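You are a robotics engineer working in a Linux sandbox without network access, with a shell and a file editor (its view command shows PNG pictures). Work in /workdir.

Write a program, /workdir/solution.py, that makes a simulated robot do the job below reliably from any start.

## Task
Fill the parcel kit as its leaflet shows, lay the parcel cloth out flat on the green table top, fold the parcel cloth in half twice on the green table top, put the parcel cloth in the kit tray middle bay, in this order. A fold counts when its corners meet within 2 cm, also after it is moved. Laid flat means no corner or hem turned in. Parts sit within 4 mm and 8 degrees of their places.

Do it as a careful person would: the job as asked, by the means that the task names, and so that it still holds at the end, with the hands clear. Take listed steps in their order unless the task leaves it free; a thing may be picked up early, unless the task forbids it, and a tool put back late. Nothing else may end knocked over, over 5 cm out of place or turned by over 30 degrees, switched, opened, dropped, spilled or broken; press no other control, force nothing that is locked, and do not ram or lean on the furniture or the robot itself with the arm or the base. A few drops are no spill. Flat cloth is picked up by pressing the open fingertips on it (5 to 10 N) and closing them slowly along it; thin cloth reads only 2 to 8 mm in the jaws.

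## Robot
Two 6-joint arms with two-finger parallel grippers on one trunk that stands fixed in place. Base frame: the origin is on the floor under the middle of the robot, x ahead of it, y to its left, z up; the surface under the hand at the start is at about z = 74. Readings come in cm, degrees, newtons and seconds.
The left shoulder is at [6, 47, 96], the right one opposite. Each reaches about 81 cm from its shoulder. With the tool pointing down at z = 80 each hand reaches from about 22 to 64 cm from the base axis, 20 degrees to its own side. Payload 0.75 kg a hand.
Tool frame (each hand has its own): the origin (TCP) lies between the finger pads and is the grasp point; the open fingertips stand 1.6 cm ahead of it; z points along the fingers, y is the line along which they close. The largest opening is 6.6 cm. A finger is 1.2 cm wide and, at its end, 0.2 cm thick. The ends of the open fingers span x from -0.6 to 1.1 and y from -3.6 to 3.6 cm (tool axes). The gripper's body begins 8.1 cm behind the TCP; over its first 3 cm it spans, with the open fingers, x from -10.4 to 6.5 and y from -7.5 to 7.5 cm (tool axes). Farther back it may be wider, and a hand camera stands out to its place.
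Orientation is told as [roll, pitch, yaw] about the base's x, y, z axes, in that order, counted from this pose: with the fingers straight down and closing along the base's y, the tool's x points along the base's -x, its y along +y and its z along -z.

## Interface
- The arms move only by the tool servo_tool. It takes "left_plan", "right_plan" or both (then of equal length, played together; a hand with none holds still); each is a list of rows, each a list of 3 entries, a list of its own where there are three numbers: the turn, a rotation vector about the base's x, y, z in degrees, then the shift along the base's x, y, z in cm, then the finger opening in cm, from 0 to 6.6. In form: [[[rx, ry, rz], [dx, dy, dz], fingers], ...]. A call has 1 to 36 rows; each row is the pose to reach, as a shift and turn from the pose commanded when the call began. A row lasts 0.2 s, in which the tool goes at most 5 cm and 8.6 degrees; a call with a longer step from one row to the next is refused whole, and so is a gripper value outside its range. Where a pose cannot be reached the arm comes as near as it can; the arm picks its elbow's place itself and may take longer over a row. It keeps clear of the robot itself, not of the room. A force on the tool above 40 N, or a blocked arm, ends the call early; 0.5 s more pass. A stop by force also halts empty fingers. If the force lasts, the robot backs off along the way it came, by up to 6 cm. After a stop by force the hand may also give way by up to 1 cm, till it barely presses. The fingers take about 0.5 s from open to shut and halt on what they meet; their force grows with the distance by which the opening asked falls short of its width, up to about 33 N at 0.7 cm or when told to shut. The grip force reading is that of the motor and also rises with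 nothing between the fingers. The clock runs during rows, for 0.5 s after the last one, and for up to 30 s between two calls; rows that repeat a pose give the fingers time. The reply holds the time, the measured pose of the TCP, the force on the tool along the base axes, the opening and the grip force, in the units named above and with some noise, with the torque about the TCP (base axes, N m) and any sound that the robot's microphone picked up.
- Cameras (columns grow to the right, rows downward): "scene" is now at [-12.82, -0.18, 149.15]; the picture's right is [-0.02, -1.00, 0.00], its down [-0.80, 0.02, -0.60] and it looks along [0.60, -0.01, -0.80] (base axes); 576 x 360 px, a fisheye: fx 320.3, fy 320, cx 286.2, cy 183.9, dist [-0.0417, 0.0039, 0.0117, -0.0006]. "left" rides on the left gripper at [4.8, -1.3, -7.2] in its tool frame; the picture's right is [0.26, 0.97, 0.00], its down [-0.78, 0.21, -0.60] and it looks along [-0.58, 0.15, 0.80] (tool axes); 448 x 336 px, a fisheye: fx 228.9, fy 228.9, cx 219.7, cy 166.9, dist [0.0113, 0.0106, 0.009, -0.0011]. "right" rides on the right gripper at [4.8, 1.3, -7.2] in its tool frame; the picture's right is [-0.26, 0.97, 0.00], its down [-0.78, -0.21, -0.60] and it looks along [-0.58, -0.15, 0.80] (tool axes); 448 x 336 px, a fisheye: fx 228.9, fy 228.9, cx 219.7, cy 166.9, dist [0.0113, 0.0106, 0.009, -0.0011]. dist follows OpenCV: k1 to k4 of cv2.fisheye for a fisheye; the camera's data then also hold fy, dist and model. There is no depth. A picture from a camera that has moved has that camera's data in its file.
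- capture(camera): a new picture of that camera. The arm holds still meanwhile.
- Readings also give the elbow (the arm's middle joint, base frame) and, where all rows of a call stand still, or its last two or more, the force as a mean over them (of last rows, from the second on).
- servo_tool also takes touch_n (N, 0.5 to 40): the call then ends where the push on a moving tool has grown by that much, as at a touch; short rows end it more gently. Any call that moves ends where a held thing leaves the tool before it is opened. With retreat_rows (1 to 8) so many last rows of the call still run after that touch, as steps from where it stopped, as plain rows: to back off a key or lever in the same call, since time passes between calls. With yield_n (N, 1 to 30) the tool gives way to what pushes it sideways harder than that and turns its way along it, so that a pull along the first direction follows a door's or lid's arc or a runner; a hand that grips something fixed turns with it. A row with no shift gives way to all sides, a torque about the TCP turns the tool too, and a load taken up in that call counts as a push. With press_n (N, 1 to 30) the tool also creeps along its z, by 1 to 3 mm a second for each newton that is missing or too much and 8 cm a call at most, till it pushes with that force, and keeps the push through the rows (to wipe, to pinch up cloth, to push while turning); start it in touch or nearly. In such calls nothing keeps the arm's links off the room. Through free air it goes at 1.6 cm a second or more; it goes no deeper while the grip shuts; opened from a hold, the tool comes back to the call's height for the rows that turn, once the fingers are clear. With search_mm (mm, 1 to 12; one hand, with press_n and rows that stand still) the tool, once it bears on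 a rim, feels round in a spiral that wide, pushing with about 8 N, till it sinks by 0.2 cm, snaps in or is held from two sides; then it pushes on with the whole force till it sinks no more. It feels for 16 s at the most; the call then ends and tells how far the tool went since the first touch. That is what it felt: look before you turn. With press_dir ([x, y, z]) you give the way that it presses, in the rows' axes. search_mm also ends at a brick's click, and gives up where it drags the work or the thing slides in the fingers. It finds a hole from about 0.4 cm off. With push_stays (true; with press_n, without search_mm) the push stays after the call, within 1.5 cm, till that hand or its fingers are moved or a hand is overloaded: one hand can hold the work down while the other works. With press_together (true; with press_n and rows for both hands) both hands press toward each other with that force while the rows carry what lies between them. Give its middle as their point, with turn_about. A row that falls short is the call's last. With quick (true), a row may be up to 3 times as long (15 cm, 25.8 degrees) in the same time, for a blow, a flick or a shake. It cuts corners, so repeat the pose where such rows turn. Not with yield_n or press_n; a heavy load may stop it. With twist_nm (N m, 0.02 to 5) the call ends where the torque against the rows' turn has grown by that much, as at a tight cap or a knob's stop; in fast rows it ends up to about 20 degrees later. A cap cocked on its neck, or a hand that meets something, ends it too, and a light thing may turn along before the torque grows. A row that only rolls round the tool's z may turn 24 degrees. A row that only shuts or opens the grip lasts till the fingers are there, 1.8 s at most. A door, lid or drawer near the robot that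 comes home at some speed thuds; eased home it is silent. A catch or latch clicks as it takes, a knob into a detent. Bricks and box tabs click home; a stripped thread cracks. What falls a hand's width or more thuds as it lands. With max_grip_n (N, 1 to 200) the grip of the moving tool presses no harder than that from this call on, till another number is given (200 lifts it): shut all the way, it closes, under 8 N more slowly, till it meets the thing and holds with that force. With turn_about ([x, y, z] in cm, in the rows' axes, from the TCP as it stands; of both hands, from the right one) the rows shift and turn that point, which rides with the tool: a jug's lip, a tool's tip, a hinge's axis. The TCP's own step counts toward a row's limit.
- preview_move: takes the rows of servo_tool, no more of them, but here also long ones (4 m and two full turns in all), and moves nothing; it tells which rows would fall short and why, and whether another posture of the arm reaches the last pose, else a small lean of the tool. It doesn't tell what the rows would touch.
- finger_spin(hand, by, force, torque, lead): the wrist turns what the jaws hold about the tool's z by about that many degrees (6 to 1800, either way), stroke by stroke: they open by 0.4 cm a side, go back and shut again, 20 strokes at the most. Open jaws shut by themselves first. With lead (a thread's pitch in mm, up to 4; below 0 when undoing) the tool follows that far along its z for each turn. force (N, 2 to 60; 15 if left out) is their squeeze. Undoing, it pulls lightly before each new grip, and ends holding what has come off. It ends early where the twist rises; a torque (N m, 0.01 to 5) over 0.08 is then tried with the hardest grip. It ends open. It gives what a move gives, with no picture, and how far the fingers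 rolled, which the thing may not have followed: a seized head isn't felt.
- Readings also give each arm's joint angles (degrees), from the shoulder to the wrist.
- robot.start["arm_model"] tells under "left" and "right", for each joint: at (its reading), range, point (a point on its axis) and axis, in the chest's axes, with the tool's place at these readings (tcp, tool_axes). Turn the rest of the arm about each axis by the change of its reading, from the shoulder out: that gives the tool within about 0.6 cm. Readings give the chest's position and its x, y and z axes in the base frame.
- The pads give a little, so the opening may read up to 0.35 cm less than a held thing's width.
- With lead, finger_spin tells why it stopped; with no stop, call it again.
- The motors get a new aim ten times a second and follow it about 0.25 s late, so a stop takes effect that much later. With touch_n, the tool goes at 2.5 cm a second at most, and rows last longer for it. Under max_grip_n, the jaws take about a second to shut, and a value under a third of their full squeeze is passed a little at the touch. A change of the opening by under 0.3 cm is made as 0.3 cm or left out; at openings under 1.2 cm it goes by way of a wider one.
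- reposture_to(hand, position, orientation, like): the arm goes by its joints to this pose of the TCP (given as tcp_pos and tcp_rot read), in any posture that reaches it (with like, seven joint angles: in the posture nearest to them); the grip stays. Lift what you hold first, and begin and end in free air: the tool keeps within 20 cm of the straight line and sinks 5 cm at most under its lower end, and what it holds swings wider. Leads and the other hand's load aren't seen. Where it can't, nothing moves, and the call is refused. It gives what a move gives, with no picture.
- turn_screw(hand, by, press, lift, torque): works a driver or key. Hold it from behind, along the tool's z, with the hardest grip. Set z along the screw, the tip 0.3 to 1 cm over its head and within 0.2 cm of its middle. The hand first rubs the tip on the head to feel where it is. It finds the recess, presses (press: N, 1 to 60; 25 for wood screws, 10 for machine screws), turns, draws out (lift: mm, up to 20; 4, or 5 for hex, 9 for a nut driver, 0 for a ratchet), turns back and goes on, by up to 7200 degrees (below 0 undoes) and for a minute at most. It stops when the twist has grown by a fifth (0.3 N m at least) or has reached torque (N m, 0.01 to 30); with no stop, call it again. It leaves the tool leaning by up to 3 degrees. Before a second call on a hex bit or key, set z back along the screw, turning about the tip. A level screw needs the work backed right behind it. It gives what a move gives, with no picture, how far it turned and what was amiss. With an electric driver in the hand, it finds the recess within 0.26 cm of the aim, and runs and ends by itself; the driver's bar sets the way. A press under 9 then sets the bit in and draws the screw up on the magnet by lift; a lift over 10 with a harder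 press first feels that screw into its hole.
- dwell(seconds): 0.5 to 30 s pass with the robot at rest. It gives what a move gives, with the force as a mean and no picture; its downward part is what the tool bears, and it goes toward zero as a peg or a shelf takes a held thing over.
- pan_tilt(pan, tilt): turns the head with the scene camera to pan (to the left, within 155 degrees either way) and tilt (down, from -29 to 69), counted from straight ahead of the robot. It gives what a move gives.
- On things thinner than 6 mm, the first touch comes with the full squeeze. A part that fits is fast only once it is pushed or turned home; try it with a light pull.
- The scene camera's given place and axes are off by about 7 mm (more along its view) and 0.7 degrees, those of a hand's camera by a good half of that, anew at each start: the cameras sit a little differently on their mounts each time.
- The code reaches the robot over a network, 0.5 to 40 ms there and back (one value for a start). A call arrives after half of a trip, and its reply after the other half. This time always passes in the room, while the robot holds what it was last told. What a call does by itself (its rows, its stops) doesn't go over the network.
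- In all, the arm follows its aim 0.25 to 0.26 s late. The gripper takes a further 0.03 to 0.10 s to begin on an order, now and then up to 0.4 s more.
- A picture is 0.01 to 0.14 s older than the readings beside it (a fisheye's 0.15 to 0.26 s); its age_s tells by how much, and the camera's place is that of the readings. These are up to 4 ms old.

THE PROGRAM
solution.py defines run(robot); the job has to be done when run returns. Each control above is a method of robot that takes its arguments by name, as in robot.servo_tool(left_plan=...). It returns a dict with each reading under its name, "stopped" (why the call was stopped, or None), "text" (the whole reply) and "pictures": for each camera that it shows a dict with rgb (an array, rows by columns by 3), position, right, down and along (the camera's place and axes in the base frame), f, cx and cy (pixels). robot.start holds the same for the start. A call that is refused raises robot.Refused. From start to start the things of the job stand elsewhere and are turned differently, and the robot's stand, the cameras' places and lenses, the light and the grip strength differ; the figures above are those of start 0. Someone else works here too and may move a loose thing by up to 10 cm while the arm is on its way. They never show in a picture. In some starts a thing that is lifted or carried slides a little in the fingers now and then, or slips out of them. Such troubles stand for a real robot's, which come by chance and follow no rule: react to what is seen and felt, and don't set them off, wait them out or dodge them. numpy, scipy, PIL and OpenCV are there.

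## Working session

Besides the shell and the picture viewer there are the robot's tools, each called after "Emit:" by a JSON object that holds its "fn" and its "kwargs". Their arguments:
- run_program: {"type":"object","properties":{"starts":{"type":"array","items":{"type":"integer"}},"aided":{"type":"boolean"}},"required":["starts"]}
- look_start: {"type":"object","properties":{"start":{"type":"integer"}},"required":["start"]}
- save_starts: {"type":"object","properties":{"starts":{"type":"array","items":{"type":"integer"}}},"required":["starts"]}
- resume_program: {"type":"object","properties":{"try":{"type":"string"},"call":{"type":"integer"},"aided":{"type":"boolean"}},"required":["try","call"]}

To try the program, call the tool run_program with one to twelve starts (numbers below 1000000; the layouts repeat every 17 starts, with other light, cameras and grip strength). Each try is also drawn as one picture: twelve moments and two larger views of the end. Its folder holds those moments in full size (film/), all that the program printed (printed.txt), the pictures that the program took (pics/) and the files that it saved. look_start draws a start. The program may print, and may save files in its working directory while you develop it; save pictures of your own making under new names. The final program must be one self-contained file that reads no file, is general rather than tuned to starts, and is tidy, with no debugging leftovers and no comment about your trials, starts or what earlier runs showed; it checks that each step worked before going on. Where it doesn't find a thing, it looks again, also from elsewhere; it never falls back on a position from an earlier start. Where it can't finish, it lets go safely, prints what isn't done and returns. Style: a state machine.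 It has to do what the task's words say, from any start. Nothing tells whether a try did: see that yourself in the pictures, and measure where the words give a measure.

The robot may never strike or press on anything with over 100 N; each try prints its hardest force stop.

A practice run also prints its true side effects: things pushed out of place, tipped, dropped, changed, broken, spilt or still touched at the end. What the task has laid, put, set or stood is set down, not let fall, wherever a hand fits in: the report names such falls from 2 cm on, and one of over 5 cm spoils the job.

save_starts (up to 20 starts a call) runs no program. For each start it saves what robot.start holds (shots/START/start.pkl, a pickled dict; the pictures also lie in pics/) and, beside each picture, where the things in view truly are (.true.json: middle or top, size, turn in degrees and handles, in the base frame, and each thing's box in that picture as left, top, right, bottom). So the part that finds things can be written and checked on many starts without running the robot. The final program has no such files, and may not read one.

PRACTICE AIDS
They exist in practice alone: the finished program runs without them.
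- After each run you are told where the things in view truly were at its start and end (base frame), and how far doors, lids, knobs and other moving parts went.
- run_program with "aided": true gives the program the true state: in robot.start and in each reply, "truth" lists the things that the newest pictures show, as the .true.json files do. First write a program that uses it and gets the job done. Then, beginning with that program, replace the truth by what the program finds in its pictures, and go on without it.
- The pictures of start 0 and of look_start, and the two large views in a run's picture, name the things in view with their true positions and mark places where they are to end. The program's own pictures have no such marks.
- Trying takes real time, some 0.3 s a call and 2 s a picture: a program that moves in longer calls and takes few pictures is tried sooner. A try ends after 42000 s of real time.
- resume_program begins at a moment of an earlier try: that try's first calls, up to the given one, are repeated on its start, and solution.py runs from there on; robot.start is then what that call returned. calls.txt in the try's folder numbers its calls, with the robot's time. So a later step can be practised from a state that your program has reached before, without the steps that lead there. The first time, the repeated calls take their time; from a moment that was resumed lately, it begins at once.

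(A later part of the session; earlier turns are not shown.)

```bash
cd /workdir && cat src/b_vision.py
```

```text
# ---------------------------------------------------------------- pictures

# Each material runs from a lit to a shaded end in (log R/G, log G/B, log G), all taken
# relative to the table top in the same picture; the last number is its spread in colour.
MATERIALS = {
    "table": ((0.00, 0.00, 0.15), (0.04, -0.01, -0.9), 0.050),
    "black": ((0.37, -0.21, -0.5), (0.35, -0.17, -1.9), 0.055),
    "robot": ((0.36, -0.13, -0.6), (0.33, -0.05, -2.2), 0.055),
    "pink": ((0.63, -0.26, 0.35), (0.72, -0.27, -0.6), 0.045),
    "cavity": ((0.75, -0.28, -0.6), (0.95, -0.28, -1.5), 0.060),
    "wood": ((0.61, 0.17, 0.25), (0.72, 0.30, -0.9), 0.045),
    "thread": ((0.50, 0.12, 0.45), (0.50, 0.15, -0.5), 0.045),
    "amber": ((0.62, 0.50, 0.25), (0.70, 1.15, -0.4), 0.085),
    "cap": ((-0.20, 0.16, 0.25), (-0.42, 0.30, -0.5), 0.070),
    "white": ((0.35, -0.14, 0.90), (0.35, -0.12, -0.2), 0.030),
    "tinted": ((0.34, -0.05, 0.45), (0.28, 0.08, -0.35), 0.032),
    "cloth": ((0.41, -0.10, 0.70), (0.42, -0.05, -0.6), 0.030),
    "wax": ((0.85, -0.20, 0.05), (1.50, -0.03, -0.9), 0.085),
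    "handle": ((0.62, -0.05, -0.5), (0.78, 0.12, -1.4), 0.075),
}
STAND = (np.array([-30.0, -59.0, 0.0]), np.array([17.9, 59.0, 83.7]))


class View:
    """A picture, the pose of its camera, and which pixels the robot itself hides."""

    def __init__(self, picture, frame, reference=None):
        self.lens = tuple(picture[k] for k in ("f", "fy", "cx", "cy", "dist"))
        self.frame = frame
        self.rgb = np.asarray(picture["rgb"], np.uint8)
        self.hidden = np.zeros(self.rgb.shape[:2], np.uint8)
        self.arm = self.q = None
        self.floor = 0.0
        logs = self.logs().reshape(-1, 3)[::5]
        green = logs[(logs[:, 0] < -0.14) & (logs[:, 1] > 0.05) & (logs[:, 2] > 3.8)]
        if len(green) < 0.02 * len(logs) and reference is not None:
            self.reference = reference
        else:
            green = green[norm(green[:, :2] - np.median(green[:, :2], 0)) < 0.08]
            self.reference = np.median(green, 0)
        self.maps = None

    def logs(self):
        L = np.log(cv2.GaussianBlur(self.rgb.astype(np.float32), (0, 0), 0.7) + 4)
        return np.dstack([L[..., 0] - L[..., 1], L[..., 1] - L[..., 2], L[..., 1]])

    def share(self, *materials):
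        """For each pixel, the chance that it shows one of these materials."""
        if self.maps is None:
            colour = self.logs() - self.reference.astype(np.float32)
            noise = 0.015 * np.exp(-np.minimum(colour[..., 2], 0))
            odds = {}
            for name, (lit, shaded, spread) in MATERIALS.items():
                scale = np.float32([1 / spread, 1 / spread, 1 / 0.16])
                way = np.float32(np.subtract(shaded, lit)) * scale
                miss = (colour - np.float32(lit)) * scale
                miss -= np.clip(miss @ way / (way @ way), 0, 1)[..., None] * way
                widen = 1 + (noise / spread) ** 2
                square = (miss[..., 0] ** 2 + miss[..., 1] ** 2) / widen + miss[..., 2] ** 2
                odds[name] = (1 + square / 6) ** -4.5
            total = sum(odds.values()) + 0.004
            self.maps = {name: np.uint8(255 * value / total) for name, value in odds.items()}
        return sum(self.maps[name].astype(np.float32) for name in materials) / 255

    @property
    def eye(self):
        return pos(self.frame)

    def pixel(self, points):
        local = (np.asarray(points) - self.eye) @ self.frame[:3, :3]
        f, fy, cx, cy, k = self.lens
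        radius = norm(local[..., :2]) + 1e-9
        angle = np.minimum(np.arctan2(radius, local[..., 2]), 1.6)
        a2 = angle * angle
        bent = angle * (1 + a2 * (k[0] + a2 * (k[1] + a2 * (k[2] + a2 * k[3])))) / radius
        return np.stack([cx + f * bent * local[..., 0], cy + fy * bent * local[..., 1]], -1)

    def hide(self, points, grow=0):
        """Marks the convex body with these corners as hidden."""
        a, b = np.triu_indices(len(points), 1)
        share = np.linspace(0, 1, 5)[:, None, None]
        pixels = self.pixel((points[a] * share + points[b] * (1 - share)).reshape(-1, 3))
        hull = cv2.convexHull(np.int32(pixels.round()))
        cv2.fillConvexPoly(self.hidden, hull, 1)
        if grow:
            cv2.polylines(self.hidden, [hull], True, 1, 2 * grow)

    def hide_fingers(self, T, opening):
        for finger in finger_points(opening, (TIP, -5, -7)):
            self.hide(apply(T, finger), 4)
        dark = cv2.morphologyEx(np.uint8(self.share("black", "robot") > 0.3), cv2.MORPH_OPEN, np.ones((3, 3)))
        self.hidden &= cv2.dilate(cv2.morphologyEx(dark, cv2.MORPH_CLOSE, np.ones((9, 9))), np.ones((7, 7)))

    def hide_balls(self, centres, radii):
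        for (u, v), size in zip(self.pixel(centres), self.lens[0] * radii / norm(centres - self.eye)):
            cv2.circle(self.hidden, (int(u), int(v)), int(size) + 2, 1, -1)

    def sees(self, points):
        u = self.pixel(points)
        height, width = self.hidden.shape
        inside = (u > 2).all(-1) & (u < (width - 3, height - 3)).all(-1)
        inside &= norm(u - self.lens[2:4]) < 1.08 * self.lens[0]
        rays = points - self.eye
        drop = np.clip((STAND[1][2] - self.eye[2]) / np.minimum(rays[..., 2], -1e-6), 0, 1)
        behind_stand = (drop < 1) & (self.eye[0] + drop * rays[..., 0] < STAND[1][0])
        inside &= points[..., 2] > self.floor
        return inside & ~behind_stand & (sample(self.hidden, u, cv2.INTER_NEAREST) == 0)


def sample(image, pixels, how=cv2.INTER_LINEAR):
    flat = np.float32(pixels).reshape(-1, 2)
    count = len(flat)
    flat = np.vstack([flat, np.zeros((1024 - count % 1024, 2), np.float32)]).reshape(-1, 1024, 2)
    values = cv2.remap(image, flat, None, how, borderMode=cv2.BORDER_REPLICATE)
    return values.reshape((-1,) + image.shape[2:])[:count].reshape(np.shape(pixels)[:-1] + image.shape[2:])


class Chart:
    """A grid over a level patch, rows along x and columns along y."""

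    def __init__(self, low, high, step):
        self.low, self.step = np.array(low[:2], float), step
        axes = [np.arange(a, b, step) for a, b in zip(low[:2], high[:2])]
        self.xy = mesh(*axes).reshape(len(axes[0]), len(axes[1]), 2)

    def draw(self, view, image, z):
        """The image as it lies at height z, and where the view sees it."""
        points = on_table(self.xy, z - TABLE)
        return sample(image, view.pixel(points)), view.sees(points)

    def place(self, cells):
        return self.low + self.step * np.asarray(cells, float)

    def cell(self, xy):
        return (np.asarray(xy)[..., :2] - self.low) / self.step


# ---------------------------------------------------------------- shapes

def box_distance(points, half):
    beyond = np.abs(points) - half
    return norm(np.maximum(beyond, 0)) + np.minimum(beyond.max(-1), 0)


def line_edge(a, b, outward, step=0.45):
    a, b = np.array([*a, 0.0]), np.array([*b, 0.0])
    count = max(2, int(norm(b - a) / step))
    points = a + (np.arange(count)[:, None] + 0.5) / count * (b - a)
    return np.hstack([points, np.tile(np.r_[unit(b - a), outward, 0], (count, 1))])


def box_edges(x, half_x, half_y, sense=1, trim=0.15):
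    return ([line_edge((x - half_x + trim, s * half_y), (x + half_x - trim, s * half_y), (0, s * sense))
             for s in (1, -1)]
            + [line_edge((x + s * half_x, trim - half_y), (x + s * half_x, half_y - trim), (s * sense, 0))
               for s in (1, -1)])


def ring(count):
    return turn(2, (np.arange(count) + 0.5) * 360 / count)[..., 0]


class Slab:
    """A thing known by its level top, in which its origin lies; x is its long axis."""

    def evidence(self, view, chart, z):
        values, seen = chart.draw(view, view.share(*self.materials), z)
        return np.float32((2 * values - 1) * seen)

    def search(self, views, low, high, z, yaws, count=3):
        """The likeliest level poses whose origin lies between low and high."""
        step = 0.35
        margin = round((norm(self.half[:2]) + 1.5) / step) * step
        chart = Chart(np.array(low[:2]) - margin, np.array(high[:2]) + margin + step, step)
        evidence = sum(self.evidence(view, chart, z) for view in views) / len(views)
        cells = Chart((-margin, -margin), (margin + step / 2,) * 2, step).xy
        found = []
        for yaw in yaws:
            pattern = np.float32(self.pattern(cells @ turn(2, yaw)[:2, :2]))
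            scores = cv2.matchTemplate(evidence, pattern, cv2.TM_CCORR) / np.abs(pattern).sum()
            for _ in range(count):
                _, score, _, (j, i) = cv2.minMaxLoc(scores)
                found.append((score, chart.place((i, j)) + margin, yaw))
                cv2.circle(scores, (j, i), 8, -1, -1)
        best = []
        for score, xy, yaw in sorted(found, key=lambda entry: -entry[0]):
            if all(norm(xy - b[1]) > 2.5 or abs(wrap(yaw - b[2], 180)) > 12 for b in best):
                best.append((score, xy, yaw))
        return [pose([*xy, z], turn(2, yaw)) for _, xy, yaw in best[:count]]

    def edges(self, T, eye):
        return apply(T, self.lines[:, :3]), self.lines[:, 3:6] @ T[:3, :3].T, self.lines[:, 6:] @ T[:3, :3].T

    def distance(self, points):
        return box_distance(points + self.half[2] * Z, self.half)


class Block(Slab):
    """A foam block; holes are (x, half width, whether square)."""

    half = np.array([12.4, 2.6, 2.0])
    top = TABLE + 4
    width, squeeze, give = 5.2, 7, 2.2
    skin = mesh(np.linspace(-12.4, 12.4, 13), (-2.6, 2.6), (-4.0, 0.0))

    def __init__(self, name, materials, holes):
        self.name, self.materials, self.holes = name, materials, holes
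        lines = box_edges(0, *self.half[:2])
        for x, size, square in holes:
            if square:
                lines += box_edges(x, size, size, -1, 0.0)
            else:
                radial = ring(int(15 * size))
                lines.append(np.hstack([x * X + size * radial, np.cross(Z, radial), -radial]))
        self.lines = np.vstack(lines)

    def squashed(self, width):
        """The block as it looks between fingers that read this width."""
        block, share = copy.copy(self), min(1.0, (width + 0.12) / self.width)
        block.lines, block.skin = self.lines * np.tile((1, share, 1), 3), self.skin * (1, share, 1)
        return block

    def pattern(self, xy):
        beyond = (np.abs(xy) - self.half[:2]).max(-1)
        weights = np.where(beyond < 0, 1.0, np.where(beyond < 1.2, -1.0, 0.0))
        for x, size, _ in self.holes:
            weights[norm(xy - (x, 0)) < size] = -1.0
        return weights

    def evidence(self, view, chart, z):
        if "black" not in self.materials:
            return super().evidence(view, chart, z)
        brightness = view.logs()[..., 2] - view.reference[2]
        top = view.share(*self.materials) * np.clip((brightness + 1.25) / 0.3, 0.3, 1)
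        values, seen = chart.draw(view, np.float32(top), z)
        return np.float32((2 * values - 1) * seen)

    def respond(self, view, T, profile, width):
        """How much each place along each profile looks like the rim of the top face."""
        inner = apply(T, self.lines[:, :3] - 0.35 * self.lines[:, 6:])
        seen = view.sees(inner)
        own = sample(view.share(*self.materials), view.pixel(inner))
        colours = np.log(sample(view.rgb, view.pixel(inner)) + 8.0)
        if (seen & (own > 0.3)).sum() < 10:
            return np.zeros(profile(0).shape[:2])
        top = np.median(colours[seen & (own > 0.3)], 0)
        miss = np.log((profile(-3) + profile(-4) + profile(-5)) / 3 + 8) - top
        shade = miss.mean(-1)
        alike = np.exp(-0.5 * ((shade / 0.2) ** 2 + (norm(miss - shade[..., None]) / 0.09) ** 2))
        step = norm(profile(-1) + profile(-2) - profile(1) - profile(2)) / 2 / np.exp(top).mean()
        return alike * np.sqrt(step / 0.12) * 0.8


class Tray(Slab):
    name = "kit tray"
    materials = ("wood",)
    half = np.array([12.9, 15.6, 1.5])
    top = TABLE + 3
    BAY = 12.57
    FLOOR = -2.6

    def __init__(self):
        self.lines = np.vstack(box_edges(0, 12.75, 15.45, 1, 0.6)
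                               + [line_edge((-12, s * 9.7), (12, s * 9.7), (0, s)) for s in (1, -1)])

    def pattern(self, xy):
        beyond = (np.abs(xy) - self.half[:2]).max(-1)
        return np.where(beyond < -2, 0.1, np.where(beyond < 0, 1.0, np.where(beyond < 1.5, -1.0, 0.0)))

    def respond(self, view, T, profile, width):
        """How much each place along each profile looks like the bright top of a thin wall."""
        gap = np.clip(np.round(0.55 * width), 3, 9).astype(int)
        middle = (profile(-1) + profile(0) + profile(1)) / 3
        a, b = (middle[..., :2].sum(-1) - profile(s * gap)[..., :2].sum(-1) for s in (1, -1))
        woody = (middle[..., 0] > 1.08 * middle[..., 1]) & (middle[..., 1] > 1.12 * middle[..., 2])
        return woody * np.sqrt(np.maximum(0.8 * np.minimum(a, b) + 0.1 * (a + b), 0) / 12)


class Leaflet:
    """A board that leans back on a flat foot; its origin is the middle of its lower edge."""
    name = "leaflet"
    WIDTH, DEPTH, TOP = 42.0, 19.3, np.array([9.0, 0.0, 26.5])

    def distance(self, points):
        up = unit(self.TOP)
        board = np.stack([points @ np.cross(Y, up), points[..., 1], points @ up - norm(self.TOP) / 2], -1)
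        foot = points - self.DEPTH / 2 * X
        return np.minimum(box_distance(board, (0.8, self.WIDTH / 2, norm(self.TOP) / 2)),
                          box_distance(foot, (self.DEPTH / 2, self.WIDTH / 2, 0.8)))

    def outline(self, grow):
        up, across = unit(self.TOP), np.linspace(-0.48, 0.48, 20)[:, None] * self.WIDTH * Y
        sides = [np.linspace(0.05, 0.95, 14)[:, None] * self.TOP + s * (self.WIDTH / 2 + grow) * Y for s in (1, -1)]
        return np.vstack([across - grow * up, across + self.TOP + grow * up] + sides)

    def search(self, view):
        paper = view.share("white", "cloth")

        def best(spots, yaws):
            poses = pose(on_table(np.repeat(spots, len(yaws), 0)), turn(2, np.tile(yaws, len(spots))))
            inner, outer = (sample(paper, view.pixel(apply(poses, self.outline(g)))) for g in (-0.7, 0.9))
            scores = (inner - outer).mean(1)
            return scores.max(), poses[scores.argmax()]

        _, T = best(mesh(np.arange(40, 70), np.arange(-30, 55)), np.arange(-12, 13, 6))
        return best(around(pos(T), 2, 0.25), heading(T[:, 0]) + np.arange(-5, 6))


class Heap:
    """The cloth as a soft obstacle, from its mask on a chart."""
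    name = "parcel cloth"

    def __init__(self, chart, mask):
        outside, inside = (cv2.distanceTransform(np.uint8(m), cv2.DIST_L2, 5) for m in (~mask, mask))
        self.chart, self.gaps = chart, np.float32(chart.step * (outside - inside))

    def distance(self, points):
        gaps = sample(self.gaps, self.chart.cell(points)[..., ::-1])
        above = points[..., 2] - TABLE - np.clip(-1.2 * gaps, 0, 5.5)
        return np.where(gaps > 0, np.hypot(gaps, above), above) + 0.5


class Part:
    """A slim part along z, its origin in its foot, made of convex pieces.

    A piece is (materials, [(z, radius), ...]); grip is the height at which it is held.
    """

    squeeze, give = 14, 0.6

    def __init__(self, name, pieces, grip, sides=24, reversible=False):
        self.name, self.pieces, self.grip, self.sides, self.reversible = name, pieces, grip, sides, reversible
        self.profile = np.array([level for _, levels in pieces for level in levels])
        self.length, self.radius = self.profile.max(0)
        self.materials = tuple({m for materials, _ in pieces for m in materials})
        self.width = 2 * np.interp(grip, *self.profile.T)
        corners = ring(sides) / np.cos(np.pi / sides) ** (sides == 4)
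        self.hulls = [np.vstack([r * corners + z * Z for z, r in levels]) for _, levels in pieces]
        self.skin = np.vstack([self.radius * ring(6) + z * Z for z in np.linspace(0, self.length, 5)])

    def distance(self, points):
        radial = np.abs(points[..., :2]).max(-1) if self.sides == 4 else norm(points[..., :2])
        return box_distance(np.stack([radial, points[..., 2] - self.length / 2], -1), (self.radius, self.length / 2))

    def edges(self, T, eye):
        """Points on the outline seen from eye, with the directions along and across it."""
        ray = unit(apply(T, self.length / 2 * Z) - eye)
        across = unit(np.cross(ray, X if abs(ray[0]) < 0.8 else Y))
        axes = np.array([across, np.cross(ray, across), ray]).T

        def flat(points):
            local = (points - eye) @ axes
            return local[:, :2] / np.maximum(local[:, 2:], 0.5)

        corners = [apply(T, hull) for hull in self.hulls]
        corners = [c[cv2.convexHull(np.float32(1000 * flat(c)), returnPoints=False).ravel()] for c in corners]
        points, along, outward = [], [], []
        for own in corners:
            sides = np.roll(own, -1, 0) - own
            counts = np.maximum(norm(sides) / 0.3, 1).astype(int)
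            index = np.repeat(np.arange(len(own)), counts)
            share = (np.arange(len(index)) - (np.cumsum(counts) - counts)[index] + 0.5) / counts[index]
            p = own[index] + share[:, None] * sides[index]
            n = unit(np.cross(sides[index], p - eye))
            n *= np.sign(((p - own.mean(0)) * n).sum(1))[:, None]
            free = np.ones(len(p), bool)
            for other in corners:
                if other is not own:
                    polygon = flat(other)
                    side = np.roll(polygon, -1, 0) - polygon
                    offset = flat(p + 0.1 * n)[:, None] - polygon
                    cross = side[:, 0] * offset[..., 1] - side[:, 1] * offset[..., 0]
                    free &= (cross > 0).any(1) & (cross < 0).any(1)
            points.append(p[free])
            along.append(unit(sides[index])[free])
            outward.append(n[free])
        return np.vstack(points), np.vstack(along), np.vstack(outward)

    def respond(self, view, T, profile, width):
        """How much each place along each profile looks like this part's outline."""
        own = view.share(*self.materials)
        inside = (profile(-3, own) + profile(-5, own) + profile(-7, own)) / 3
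        outside = (profile(3, own) + profile(5, own) + profile(7, own)) / 3
        near, far = profile(-1) + profile(-2), profile(1) + profile(2)
        step = norm(near - far) / ((near + far).mean(-1) / 2 + 30)
        return np.sqrt(np.clip(inside + 0.05, 0, 0.7) * (1 - 0.8 * outside) * step / 0.03)

    def score(self, view, feet, axes):
        """For many placements: colour evidence for the part (about -1 to 1), and how much of it is in view."""
        rays = unit(feet + axes * self.length / 2 - view.eye)
        side = unit(np.cross(axes, rays) + 1e-4 * X)
        up = np.cross(rays, side)
        slant = np.abs((axes * rays).sum(-1))[:, None]
        rim = np.maximum(0.35, 2.2 * norm(feet - view.eye)[:, None] / view.lens[0])
        inner, outer = [], []
        for (materials, levels), z in itertools.product(self.pieces, np.linspace(0.04, 0.96, 9) * self.length):
            if levels[0][0] <= z < levels[-1][0]:
                r = np.interp(z, *np.array(levels).T)
                middle = feet + z * axes
                inner += [(materials, middle + s * r * side) for s in (-0.55, 0, 0.55)]
                outer += [middle + s * (self.radius + rim) * side for s in (-1, 1)]
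        for z, s in ((0, -1), (self.length, 1)):
            outer += [feet + z * axes + s * (self.radius * slant + rim) * up + k * self.radius * side
                      for k in (-0.6, -0.2, 0.2, 0.6)]
        own = view.share(*self.materials)
        points = np.array([p for _, p in inner])
        pixels, seen = view.pixel(points), view.sees(points)
        inside = sample(own, pixels)
        if len(self.pieces) > 1:
            for materials, _ in self.pieces:
                rows = [m == materials for m, _ in inner]
                inside[rows] = (inside[rows] + sample(view.share(*materials), pixels[rows])) / 2
        outer = np.array(outer)
        seen_outside = view.sees(outer)
        outside = (sample(own, view.pixel(outer)) * seen_outside).sum(0) / np.maximum(seen_outside.sum(0), 1)
        value = (inside * seen).sum(0) / np.maximum(seen.sum(0), 1) - outside
        return value, np.minimum(seen.mean(0), seen_outside.mean(0)) ** 2

    def lying(self, xy, yaw):
        R = turn(2, yaw) @ turn(1, 90)
        return pose(on_table(xy, self.profile[0, 1]) - self.length / 2 * R[..., 2], R)

    def rate(self, views, poses):
        values, weights = np.array([self.score(view, pos(poses), poses[:, :3, 2]) for view in views]).swapaxes(0, 1)
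        return (values * weights).sum(0) / (weights.sum(0) + 0.15)

    def search(self, views, spots, lying, count=4):
        """The likeliest (score, pose) on the table at these spots, standing or lying."""
        height = self.radius if lying else 0.55 * self.length
        middles = on_table(spots, height)
        votes = [(sample(view.share(*self.materials), view.pixel(middles)) - 0.3) * view.sees(middles)
                 for view in views]
        spots = spots[np.sum(votes, 0) > 0]
        if not len(spots):
            return []
        if lying:
            spots = spots[::1 + len(spots) // 700]
            yaws = np.arange(0, 180 if self.reversible else 360, 10)
            poses = self.lying(np.repeat(spots, len(yaws), 0), np.tile(yaws, len(spots)))
        else:
            poses = pose(on_table(spots))
        scores = self.rate(views, poses)
        middles = pos(poses) + self.length / 2 * poses[:, :3, 2]
        best = []
        while len(best) < count and scores.max() > 0.15:
            k = scores.argmax()
            best.append((scores[k], poses[k]))
            scores[norm(middles - middles[k]) < (1.8 if lying else 2.5)] = 0
        return best


class Fit:
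    """A shape's pose, refined on its edges in some views.

    slack is the doubt about the first pose: degrees about, then cm along, the axes of frame.
    """

    def __init__(self, views, shape, T, slack, reaches=(5, 3, 2), frame=None, trust=4.0):
        frame = pose(pos(T)) if frame is None else frame
        basis = np.kron(np.eye(2), frame[:3, :3])
        basis[3:, :3] = np.radians(np.cross(frame[:3, :3].T, pos(T) - pos(frame))).T
        basis *= slack
        x = np.zeros(6)
        self.T = T
        for reach in reaches:
            found = [self.measure(view, shape, reach) for view in views]
            rows, misses, strong = (np.concatenate(column) for column in zip(*found))
            J, misses = rows[strong] @ basis, misses[strong]
            step = np.zeros(6)
            for scale in np.geomspace(reach, max(0.35, reach / 6), 5):
                weights = trust / (1 + ((misses - J @ step) / scale) ** 2) / max(1, scale) ** 2
                step = np.linalg.solve(J.T * weights @ J + np.eye(6), J.T @ (weights * misses) - x)
            x += step
            twist = basis @ x
            self.T = pose(pos(T) + twist[3:], rot(twist[:3]) @ T[:3, :3])
        good = np.abs(misses - J @ step) < 0.9
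        self.count = int(good.sum())
        self.quality = self.count / (len(strong) + 10)
        self.information = rows[strong][good].T @ rows[strong][good]

    def measure(self, view, shape, reach):
        """For each edge point in view: its motion across the edge for a twist, its miss, and if it was found."""
        points, along, outward = shape.edges(self.T, view.eye)
        u = view.pixel(points)
        slopes = np.stack([(view.pixel(points + 0.01 * axis) - u) / 0.01 for axis in (X, Y, Z)], -1)
        tangent = unit(np.einsum("nij,nj->ni", slopes, along))
        normal = tangent[:, ::-1] * (1, -1)
        width = np.einsum("ni,nij,nj->n", normal, slopes, outward)
        normal *= np.sign(width)[:, None]
        steps = np.arange(-2 * reach - 10, 2 * reach + 11)
        zoom = np.maximum(1, view.lens[0] / norm(points - view.eye) / 15)
        normal, tangent = normal * zoom[:, None], tangent * zoom[:, None]
        grid = u[:, None] + 0.5 * steps[:, None] * normal[:, None]
        columns, lines, cache = np.arange(10, len(steps) - 10), np.arange(len(u))[:, None], {}

        def profile(shift, image=None):
            """Values along each normal, moved outward by shift half pixels."""
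            key = image is None
            if key not in cache:
                source = view.rgb.astype(np.float32) if key else image
                cache[key] = sum(sample(source, grid + s * tangent[:, None]) for s in (-1, 0, 1)) / 3
            return cache[key][lines, columns + np.reshape(shift, (-1, 1))]

        response = shape.respond(view, self.T, profile, np.abs(width) / zoom)
        best = np.clip((response * np.exp(-0.1 * (steps[columns] / reach) ** 2)).argmax(1), 1, len(columns) - 2)
        a, b, c = (response[lines[:, 0], best + k] for k in (-1, 0, 1))
        misses = 0.5 * (steps[columns][best] + np.clip(0.5 * (a - c) / np.minimum(a - 2 * b + c, -1e-6), -1, 1))
        across = np.einsum("ni,nij->nj", normal, slopes) / zoom[:, None] ** 2
        rows = np.hstack([np.radians(np.cross(points - pos(self.T), across)), across])
        seen = view.sees(points)
        return rows[seen], misses[seen], ((b > 1) & (b >= a) & (b >= c))[seen]


TRAY = Tray()
BLACK = Block("black foam block", ("black", "robot"),
              [(-9.0, 1.82, False), (-3.0, 1.72, False), (3.0, 1.72, False), (9.0, 1.82, False)])
PINK = Block("pink foam block", ("pink",),
             [(-9.3, 1.12, False), (-4.65, 0.92, True), (0, 1.32, False), (4.65, 0.92, True), (9.3, 1.12, False)])
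REEL = Part("thread reel", [(("thread",), [(0, 1.68), (6.2, 1.68)])], 5.5, reversible=True)
BOTTLE = Part("gum bottle", [(("amber", "cloth"), [(0, 1.6), (5.4, 1.6), (6.3, 1.05)]),
                             (("cap",), [(6.3, 1.05), (7.9, 1.05)])], 5.2)
CANDLE = Part("candle", [(("white", "tinted"), [(0, 1.0), (8.0, 1.0)])], 6.7)
WAX = Part("wax stick", [(("wax",), [(0, 0.8), (9.0, 0.8)])], 7.5, sides=4, reversible=True)
SEAL = Part("parcel seal", [(("amber",), [(0, 1.2), (0.45, 1.2), (1.0, 0.55)]), (("amber",), [(1.0, 0.5), (1.7, 0.5)]),
                            (("handle",), [(1.7, 0.55), (5.4, 1.2), (7.3, 1.15), (8.4, 0.45)])], 6.6)
LEAFLET = Leaflet()
```

```bash
cd /workdir && cat src/c_calib.py src/d_rig.py
```

```text
# ---------------------------------------------------------------- calibration

class Calibration:
    """Joint offsets and camera mounts, fitted to sightings of the tray and the blocks."""

    def __init__(self, arms, scene):
        self.arms = arms
        self.mounts = [arm.mount for arm in arms]
        self.given_scene = self.scene = scene
        self.spread = np.r_[np.tile([1.5, 2, 2, 3.5, 3, 4] + [0.4] * 6, 2), [0.7] * 6]
        self.errors = np.zeros(30)
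        self.forget()

    def forget(self):
        self.marks, self.sightings, self.misfit = {}, [], np.zeros(0)

    def frame(self, view):
        return view.arm.fk(view.q + view.arm.offsets) @ view.arm.mount if view.arm else self.scene

    def add(self, view, shape, fit):
        floor = np.diag([0.08] * 3 + [0.03] * 3) ** 2
        doubt = inv(fit.information / 0.6 ** 2 + 1e-3 * np.eye(6)) + floor
        self.marks.setdefault(shape, pose([*pos(fit.T)[:2], shape.top], turn(2, heading(fit.T[:, 0]))))
        self.sightings.append((view, view.frame, shape, fit.T, np.linalg.cholesky(inv(doubt)).T))

    def adopt(self, x):
        self.errors = x[:30]
        for arm, mount, e in zip(self.arms, self.mounts, x[:24].reshape(2, 12)):
            arm.offsets, arm.mount = e[:6], mount @ pose(e[9:], rot(e[6:9]))
        self.scene = self.given_scene @ pose(x[27:30], rot(x[24:27]))
        for shape, (mx, my, yaw) in zip(list(self.marks), x[30:].reshape(-1, 3)):
            self.marks[shape] = pose([mx, my, shape.top], turn(2, yaw))

    def solve(self):
        views, frames, shapes, seen, weights = zip(*self.sightings)
        frames, seen, weights = np.array(frames), np.array(seen), np.array(weights)

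        def misses(x):
            self.adopt(x)
            cameras = {view: self.frame(view) for view in set(views)}
            T = frames @ inv(np.array([cameras[v] for v in views])) @ np.array([self.marks[s] for s in shapes])
            E = T[:, :3, :3] @ seen[:, :3, :3].swapaxes(1, 2)
            spin = np.degrees(E[:, (2, 0, 1), (1, 2, 0)] - E[:, (1, 2, 0), (2, 0, 1)]) / 2
            return np.einsum("nij,nj->ni", weights, np.hstack([spin, pos(T) - pos(seen)]))

        def residuals(x):
            r = misses(x)
            square = (r ** 2).sum(1, keepdims=True) + 1e-9
            return np.r_[(r * np.sqrt(scale * np.log1p(square / scale) / square)).ravel(), x[:30] / self.spread]

        x = np.r_[self.errors, np.ravel([[*pos(T)[:2], heading(T[:, 0])] for T in self.marks.values()])]
        for scale in (2000, 12):
            x = least_squares(residuals, x, max_nfev=12).x
        self.misfit = norm(misses(x))
        for view in set(views):
            view.frame = self.frame(view)


# ---------------------------------------------------------------- the robot in its room

class Thing:
    """Something on the table or in a hand; T is None while its place is not known."""

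    def __init__(self, shape, T=None):
        self.shape, self.T, self.placed = shape, T, False

    def distance(self, points):
        return self.shape.distance(apply(inv(self.T), points))

    @property
    def middle(self):
        return apply(self.T, self.shape.length / 2 * Z) if isinstance(self.shape, Part) else pos(self.T)

    @property
    def top(self):
        return TABLE + (27 if self.shape is LEAFLET else 10)

    @property
    def standing(self):
        return self.T[2, 2] > 0.9


class Rig:
    """Moves the arms clear of what is known to stand about, and takes pictures."""

    def __init__(self, robot):
        self.robot = robot
        self.arms = self.left, self.right = [Arm(name, robot.start) for name in ("left", "right")]
        self.things = []
        self.calibration = self.reference = None

    def other(self, arm):
        return self.left if arm is self.right else self.right

    def call(self, name, **arguments):
        try:
            reply = getattr(self.robot, name)(**arguments)
        except self.robot.Refused as refusal:
            raise Retry(f"{name} was refused: {refusal}")
        dbg.STATE['n'] += 1; dbg.STATE['t'] = reply.get('time', dbg.STATE['t']); dbg.STATE['truth'] = reply.get('truth') or dbg.STATE.get('truth')  # DBG
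        if reply.get('stopped'): log('STOPPED', reply['stopped'], reply['text'][:400])  # DBG
        if "left_tcp_pos" in reply:
            for arm in self.arms:
                arm.read(reply)
        return reply

    # ------------------------------------------------------------ moving

    def follow(self, paths, free=True, **options):
        """Plays joint paths together; free says that nothing is meant to be touched."""
        count = max(len(path) for path in paths.values()) + 1
        paths = {arm: np.vstack([path] + [path[-1]] * (count - len(path))) for arm, path in paths.items()}
        plans = {arm: arm.commands(path) for arm, path in paths.items()}
        starts, done = {arm: arm.joints for arm in paths}, 0
        while done < count:
            rows = {arm: self.rows(arm, poses[done:done + 36]) for arm, poses in plans.items()}
            length = min(len(r) for r in rows.values())
            reply = self.call("servo_tool", **{arm.name + "_plan": r[:length] for arm, r in rows.items()}, **options)
            if reply["stopped"]:
                for arm in paths:
                    arm.resync()
                return reply["stopped"]
            for arm, r in rows.items():
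                spin, shift, _ = r[length - 1]
                arm.command = pose(pos(arm.command) + shift, rot(spin) @ arm.command[:3, :3])
            done += length
        for arm, path in paths.items():
            if free:
                arm.learn(path[-1] - (path[-4] if count > 3 else starts[arm]))
        return None

    @staticmethod
    def rows(arm, poses):
        """Servo rows to as many of these poses as one call can take."""
        rows, last = [], np.zeros(6)
        for T in poses:
            row = np.r_[rotvec(T[:3, :3] @ arm.command[:3, :3].T), pos(T) - pos(arm.command)]
            excess = max(norm(row[:3] - last[:3]) / 8.4, norm(row[3:] - last[3:]) / 4.9)
            if excess > 1 and rows:
                break
            last = row / max(excess, 1)
            rows.append([last[:3].tolist(), last[3:].tolist(), float(arm.grip)])
        return rows

    def must(self, paths, **options):
        stopped = self.follow(paths, **options)
        if stopped:
            raise Retry(f"a move was stopped: {stopped}")

    def slide(self, arm, *poses, step=3.0, **options):
        """Moves the tool straight through these poses."""
        self.must({arm: self.way(arm, poses, step)}, **options)

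    @staticmethod
    def way(arm, poses, step):
        path = np.vstack([arm.line(A, B, step) for A, B in zip([arm.tcp, *poses], poses)])
        if np.abs(np.diff(np.vstack([arm.joints, path]), axis=0)).max() > 40:
            raise Retry(f"the {arm.name} arm cannot go that way")
        return path

    def settle(self, arm, T, point=(0, 0, 0), within=0.06):
        """Corrects the last bit, until this point of the tool is over its place at T."""
        for _ in range(4):
            miss = apply(arm.tcp, point) - apply(T, point)
            log('settle', miss) if VERBOSE else 0  # DBG
            if norm(miss * (1, 1, 0.3)) < within:
                return
            self.must({arm: arm.ik(T)[0][None]})

    def fingers(self, openings, force=200):
        for arm, opening in openings.items():
            arm.grip = float(np.clip(opening, 0, OPEN))
        plans = {arm.name + "_plan": [[[0, 0, 0], [0, 0, 0], arm.grip]] * 2 for arm in openings}
        if self.call("servo_tool", max_grip_n=force, **plans)["stopped"]:
            for arm in openings:
                arm.resync()

    # ------------------------------------------------------------ keeping clear

    def clearance(self, arm, poses, opening=None, ignore=(), alone=False, loaded=False):
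        """For each tool pose, the arm's least distance from the things, the stand and the other arm."""
        centres, radii = arm.balls(poses, max(arm.width, arm.grip) if opening is None else opening)
        allowance = 2.0 * (radii == 0)
        if loaded and arm.load:
            skin = arm.load.shape.skin
            centres = np.concatenate([centres, apply(poses @ arm.held, skin)], -2)
            radii, allowance = (np.r_[values, np.zeros(len(skin))] for values in (radii, allowance))
        above = (centres[..., 2] - radii - TABLE + allowance).min(-1)
        gaps = box_distance(centres - np.mean(STAND, 0), (STAND[1] - STAND[0]) / 2)
        carried = [a.load for a in self.arms]
        for thing in self.things:
            if thing.T is not None and thing not in ignore and thing not in carried:
                near = centres[..., 2] - radii < thing.top + 4
                gaps[near] = np.minimum(gaps[near], thing.distance(centres[near]))
        least = np.minimum((gaps - radii).min(-1), above)
        other = self.other(arm)
        if not alone and norm(pos(other.tcp) - pos(other.park)) > 8:
            least = np.minimum(least, apart((centres, radii), other.balls(other.tcp, other.width)))
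        return least

    def route(self, arm, goal, ignore=()):
        """A joint path to the goal that keeps clear of everything."""
        here, end = arm.tcp, arm.ik(goal)[0]
        ends = self.clearance(arm, np.array([here, goal]), ignore=ignore, loaded=True)

        def ways():
            yield arm.sweep(arm.joints, end)
            middles = [None] + [arm.ik(pose(arm.shoulder + turn(2, yaw) @ (out, 0, up), tool(yaw)))[0]
                                for out, up in ((28, 8), (22, 14)) for yaw in
                                heading(pos(np.array([here, goal])) - arm.shoulder)]
            for middle, height in itertools.product(middles, (89, 94, 99, 104, 110)):
                A, B = (shifted(T, max(0, height - T[2, 3]) * Z) for T in (here, goal))
                stops, margins = arm.ik(np.array([A, B]))
                if margins.min() > -2:
                    stops = stops if middle is None else [stops[0], middle, stops[1]]
                    yield np.vstack([arm.line(here, A)] * int(A[2, 3] > here[2, 3])
                                    + [arm.sweep(a, b) for a, b in zip(stops, stops[1:])]
                                    + [arm.line(B, goal)] * int(B[2, 3] > goal[2, 3]))

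        best = (-np.inf, None)
        for path in ways():
            fine = np.vstack([path, (path + np.vstack([arm.joints, path[:-1]])) / 2])
            poses = arm.fk(fine)
            wanted = np.minimum(3.0, np.min([gap + 0.12 * norm(pos(poses) - pos(T))
                                             for gap, T in zip(ends, (here, goal))], 0))
            spare = (self.clearance(arm, poses, ignore=ignore, loaded=True) - wanted).min()
            if spare > -0.3:
                return path
            best = max(best, (spare, path), key=lambda entry: entry[0])
        log('route: tight', best[0], ends, here, goal)  # DBG
        if best[0] < -1.5:
            raise Retry(f"no free way for the {arm.name} arm")
        return best[1]

    def go(self, arm, goal, ignore=()):
        self.must({arm: self.route(arm, goal, ignore)})

    def go_all(self, goals):
        """Moves the arms to their goals, together where their ways keep apart."""
        if len(goals) == 2:
            try:
                paths = {arm: self.route(arm, goal) for arm, goal in goals.items()}
            except Retry:
                paths = None
            if paths:
                rows = np.arange(max(map(len, paths.values())))
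                balls = [arm.balls(arm.fk(path[np.minimum(rows, len(path) - 1)]), OPEN) for arm, path in paths.items()]
                if apart(*balls).min() > 3:
                    return self.must(paths)
        for arm in sorted(goals, key=lambda a: -self.clearance(a, goals[a][None])[0]):
            self.go(arm, goals[arm])

    def park(self, *arms):
        self.go_all({arm: arm.park for arm in arms if norm(pos(arm.tcp) - pos(arm.park)) > 3})

    # ------------------------------------------------------------ looking

    def picture(self, arm=None):
        """A view from this arm's camera, or from the head."""
        name = arm.name if arm else "scene"
        picture = self.call("capture", camera=name)["pictures"][name]
        if arm:
            view = View(picture, arm.tcp @ arm.mount, self.reference)
            view.arm, view.q = arm, arm.q
            view.hide_fingers(arm.tcp, arm.width)
        else:
            self.calibration = self.calibration or Calibration(self.arms, camera_pose(picture))
            view = View(picture, self.calibration.scene, self.reference)
            self.reference = view.reference
        for seen in self.arms:
            if seen is not arm:
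                centres, radii = seen.balls(seen.tcp, seen.width)
                view.hide_balls(centres, np.maximum(radii, 0.5))
        return view

    def viewpoint(self, arm, target, distance, yaws=range(-165, 181, 15), pitches=(15, 0, 30, -15, -30, -45), rolls=(0,)):
        """A tool pose from which the camera has the target in the free part of its picture."""
        angles = mesh(yaws, pitches, rolls)
        R = tool(*angles.T)
        poses = pose(target - R @ (distance * unit(np.array([-0.25, 0, 1])) + pos(arm.mount)), R)
        q, margin = arm.ik(poses)
        cost = (np.abs(q - arm.joints).max(1) / 90 + np.abs(angles[:, 1] - pitches[0]) / 30
                + 100 * (margin < 3) + 100 * (self.clearance(arm, poses, loaded=True) < 3))
        return poses[cost.argmin()] if cost.min() < 100 else None


def apart(one, two):
    """The least gap between two sets of balls."""
    (a, ra), (b, rb) = one, two
    square = (a * a).sum(-1)[..., None] + (b * b).sum(-1)[..., None, :] - 2 * a @ np.swapaxes(b, -1, -2)
    return (np.sqrt(np.maximum(square, 0)) - ra[:, None] - rb).min((-1, -2))
```

```bash
cd /workdir && cat src/e_find.py
```

```text
# ---------------------------------------------------------------- finding things

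class Finder:
    """Keeps the places of the things up to date."""

    SIGHTS = ((0, 20, 0, 32), (-85, 10, 0, 27), (-45, 35, 22, 30), (0, -12, 0, 26),
              (45, 35, -22, 30), (90, 10, 0, 27), (140, 5, 0, 28))
    LOOKOUTS = ((26, 0), (26, 22), (26, -22), (48, -14), (48, 10), (28, 45), (60, -10), (45, 40), (55, -40), (30, -60))
    LOW, HIGH = np.array([18.5, -80.0]), np.array([75.0, 66.0])

    def __init__(self, rig):
        self.rig = rig
        self.tray, self.black, self.pink, self.leaflet = map(Thing, (TRAY, BLACK, PINK, LEAFLET))
        self.parts = [Thing(shape) for shape in (REEL, REEL, BOTTLE, BOTTLE, CANDLE, CANDLE, WAX, WAX, SEAL)]
        self.cloth = Thing(None)
        rig.things = [self.tray, self.black, self.pink, self.leaflet, self.cloth] + self.parts
        self.scene = None

    def loose(self, things):
        return [t for t in things if not t.placed and all(t is not arm.load for arm in self.rig.arms)]

    def overview(self):
        """Looks over the table with the head's camera and notes what has been moved."""
        self.scene = self.rig.picture()
        score, T = LEAFLET.search(self.scene)
        if self.leaflet.T is None or (score > 0.36 and norm(pos(T) - pos(self.leaflet.T)) > 1.5):
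            self.leaflet.T = T
        self.find_heap()
        for thing in self.loose([self.tray, self.black, self.pink]):
            fit = self.find_slab(thing, self.scene, 12)
            if fit and (thing.T is None or norm(pos(fit.T) - pos(thing.T)) > 1.5):
                self.lay(thing, fit.T)
        return self.scene

    def find_heap(self):
        chart = Chart(self.LOW - 4, self.HIGH + 4, 0.5)
        values, seen = chart.draw(self.scene, self.scene.share("cloth", "white", "tinted"), TABLE + 1)
        local = apply(inv(self.leaflet.T), on_table(chart.xy))
        seen &= (local[..., 0] < -1) | (np.abs(local[..., 1]) > LEAFLET.WIDTH / 2 + 1.5)
        mask = largest(cv2.morphologyEx(np.uint8(seen & (values > 0.4)), cv2.MORPH_OPEN, np.ones((5, 5))), 5)
        if mask.sum() * chart.step ** 2 > 120:
            self.cloth.shape, self.cloth.T = Heap(chart, mask), np.eye(4)

    # ------------------------------------------------------------ the tray and the blocks

    def lay(self, thing, T):
        """Notes the level place of the tray or a block; what sits in it goes along."""
        top = thing.shape.top if not thing.placed else thing.T[2, 3]
        before, thing.T = thing.T, pose([*pos(T)[:2], top], turn(2, heading(T[:, 0])))
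        if thing is self.tray and before is not None:
            for other in self.rig.things:
                if other.placed:
                    other.T = thing.T @ inv(before) @ other.T

    def find_slab(self, thing, view, radius, slack=(0.7, 0.7, 3, 1.5, 1.5, 0.7), reaches=(5, 3, 2, 2)):
        """The best fit near the last known place, or anywhere if there is none."""
        shape, T = thing.shape, thing.T
        if T is None:
            starts = shape.search([view], self.LOW, self.HIGH, shape.top, np.arange(-90, 90, 4))
        else:
            turns = np.arange(-3, 4) * min(1.0 * radius, 6) + heading(T[:, 0])
            starts = [T] + shape.search([view], pos(T) - radius, pos(T) + radius, T[2, 3], turns, 2)
        fit = max((Fit([view], shape, start, slack, reaches) for start in starts), key=lambda f: f.count)
        log('slab', shape.name, fit.count, fit.quality, fit.T)  # DBG
        return fit if fit.quality > (0.5 if view.arm else 0.38 if shape is TRAY else 0.6) and fit.count > 50 else None

    def calibrate(self):
        """Looks at the tray and the blocks from many sides, and fits the arms' errors to what is seen."""
        rig, calibration = self.rig, self.rig.calibration
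        marks = (self.tray, self.black, self.pink)
        calibration.forget()
        views = [self.scene]

        def note(view):
            for thing in marks:
                if not view.arm or (view.sees(apply(thing.T, thing.shape.lines[:, :3])).mean() > 0.4
                                    and norm(pos(thing.T) - view.eye) < 70):
                    fit = self.find_slab(thing, view, 4, (4, 4, 4, 1.5, 1.5, 1.5), (10, 7, 4, 3, 2)) if view.arm \
                        else self.find_slab(thing, view, 2)
                    if fit:
                        calibration.add(view, thing.shape, fit)

        def sight(goals):
            goals = {arm: goal for arm, goal in goals.items() if goal is not None}
            rig.go_all(goals)
            for arm in goals:
                views.append(rig.picture(arm))
                note(views[-1])
            calibration.solve()
            for thing in marks:
                thing.T = calibration.marks.get(thing.shape, thing.T)

        note(self.scene)
        for k, (yaw, pitch, roll, distance) in enumerate(self.SIGHTS):
            goals = {}
            for arm in rig.arms:
                near = sorted(marks, key=lambda t: norm(pos(t.T) - arm.shoulder))
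                target = pos(near[k % 2 if near[0] is not self.tray else 0].T)
                facing = heading(target - arm.shoulder) + arm.sign * yaw
                goals[arm] = rig.viewpoint(arm, target, distance, facing + np.array([0, -15, 15]),
                                           (pitch, pitch - 12, pitch + 12), (arm.sign * roll,))
            sight(goals)
        for arm, thing in ((rig.right, min(marks[1:], key=lambda t: t.T[1, 3])), (rig.left, self.tray)):
            rig.park(rig.other(arm))
            for side in (-20, 20):
                facing = heading(pos(thing.T) - arm.shoulder) + side
                poses = (rig.viewpoint(arm, pos(thing.T), distance, facing + np.array([0, -10, 10]), (pitch,))
                         for distance in range(28, 65, 4) for pitch in (-20, -32, -44))
                sight({arm: next((T for T in poses if T is not None), None)})
        log('calibration', calibration.errors[:24].reshape(2, 12), calibration.errors[24:], calibration.misfit.round(1))  # DBG
        log('marks', *[t.T for t in marks])  # DBG
        for arm in rig.arms:
            misfits = [m for m, s in zip(calibration.misfit, calibration.sightings) if s[0].arm is arm]
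            if len(misfits) < 6 or np.percentile(misfits, 80) > 8:
                raise Retry(f"the {arm.name} camera's sightings do not agree")
        calibration.forget()
        return views

    # ------------------------------------------------------------ the small parts

    def free(self, spots, gap, ignore=()):
        points = on_table(spots, 1.0)
        free = ((spots > self.LOW) & (spots < self.HIGH)).all(1)
        for thing in self.loose([self.black, self.pink] + self.parts) + [self.leaflet]:
            if thing.T is not None and thing not in ignore:
                free &= thing.distance(points) > gap
        return free

    def candidates(self, thing, views, spots, postures):
        spots = spots[self.free(spots, 0.5, [thing])]
        outside = self.tray.distance(on_table(spots, 1.0)) > 0.3
        middle_bay = (np.abs(apply(inv(self.tray.T), on_table(spots))[:, :2]) < (12, 9)).all(1)
        found = [entry for lying in postures for entry in thing.shape.search(views, spots[outside | middle_bay & lying], lying)]
        return sorted(found, key=lambda entry: -entry[0])

    def refine(self, thing, views, T):
        """Fits a part that rests on the table or in the tray."""
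        shape = thing.shape
        if shape.sides == 4 and T[2, 2] > 0.9 and thing.T is not None and thing.standing:
            T = pose(pos(T), thing.T[:3, :3])
        if self.tray.distance(apply(T, shape.length / 2 * Z) * (1, 1, 0) + (TABLE + 1) * Z) < 0:
            T = shifted(T, 0.4 * Z)
        spin = 5 if T[2, 2] < 0.9 or shape.sides == 4 else 0.01
        middle = pose(apply(T, shape.length / 2 * Z))
        thing.T = Fit(views, shape, T, (0.01, 0.01, spin, 0.3, 0.3, 0.01), (6, 4, 2), middle).T

    def survey(self, views, postures=None):
        """Seeks the parts whose places are not known; tells whether all are known now."""
        spots = mesh(*(np.arange(a, b, 0.45) for a, b in zip(self.LOW, self.HIGH)))
        missing = [t for t in self.loose(self.parts) if t.T is None]
        found = []
        for thing in {t.shape: t for t in missing}.values():
            found += [(score, T, thing.shape) for score, T in
                      self.candidates(thing, views, spots, postures or (thing.shape is WAX,))]
        log('survey', [(s.name, round(float(score), 2), pos(T)[:2].round(1).tolist()) for score, T, s in found])  # DBG
        for score, T, shape in sorted(found, key=lambda entry: -entry[0]):
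            thing = next((t for t in missing if t.shape is shape and t.T is None), None)
            if thing and score > 0.42 and self.free(apply(T, shape.length / 2 * Z)[None, :2], 0.5)[0]:
                self.refine(thing, [view for view in views if view.arm] or views, T)
        return all(t.T is not None for t in missing)

    def look_around(self, views, postures=None, near=None):
        """Looks from more and more places until every loose part is found."""
        rig = self.rig
        lookouts = ([near[:2]] if near is not None else []) + list(self.LOOKOUTS)
        for spot in lookouts:
            if self.survey(views, postures):
                return True
            arm = min(rig.arms, key=lambda a: norm(a.shoulder[:2] - spot))
            goal = rig.viewpoint(arm, on_table(spot), 30)
            if goal is not None:
                rig.park(rig.other(arm))
                rig.go(arm, goal)
                views = views[-19:] + [rig.picture(arm)]
        return self.survey(views, (False, True))

    def track(self, thing, views, fit=True):
        """Finds a loose part again, near its last place or some way off; tells whether it did."""
        shape, lying = thing.shape, not thing.standing
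        here = shape.rate(views, thing.T[None])[0]
        found = self.candidates(thing, views, around(thing.middle, 1.2, 0.2), (lying,)) if fit else []
        if not fit and here > 0.3:
            return True
        if not found or found[0][0] < 0.5:
            wide = self.candidates(thing, views, around(thing.middle, 13, 0.35), (False, True))
            found = [entry for entry in wide if entry[0] > max(0.5, here + 0.3)] or found
        log('track', shape.name, here, [(round(float(s), 2), pos(T)[:2].round(1).tolist(), T[2, 2].round()) for s, T in found])  # DBG
        if not found or found[0][0] < 0.33:
            return False
        self.refine(thing, views, found[0][1])
        return True

    def refresh(self, view):
        """Follows the loose parts that this view shows not to be at their places any more."""
        for thing in self.loose(self.parts):
            if thing.T is not None:
                value, weight = thing.shape.score(view, pos(thing.T)[None], thing.T[None, :3, 2])
                if weight[0] > 0.6 and value[0] < 0.1:
                    self.track(thing, [view], fit=False)


def largest(mask, closing):
    """The largest patch of a mask, without holes."""
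    mask = cv2.morphologyEx(np.uint8(mask), cv2.MORPH_CLOSE, np.ones((closing, closing)))
    outlines = cv2.findContours(mask, cv2.RETR_EXTERNAL, cv2.CHAIN_APPROX_NONE)[0]
    filled = np.zeros_like(mask)
    if outlines:
        cv2.drawContours(filled, [max(outlines, key=cv2.contourArea)], 0, 1, -1)
    return filled > 0
```

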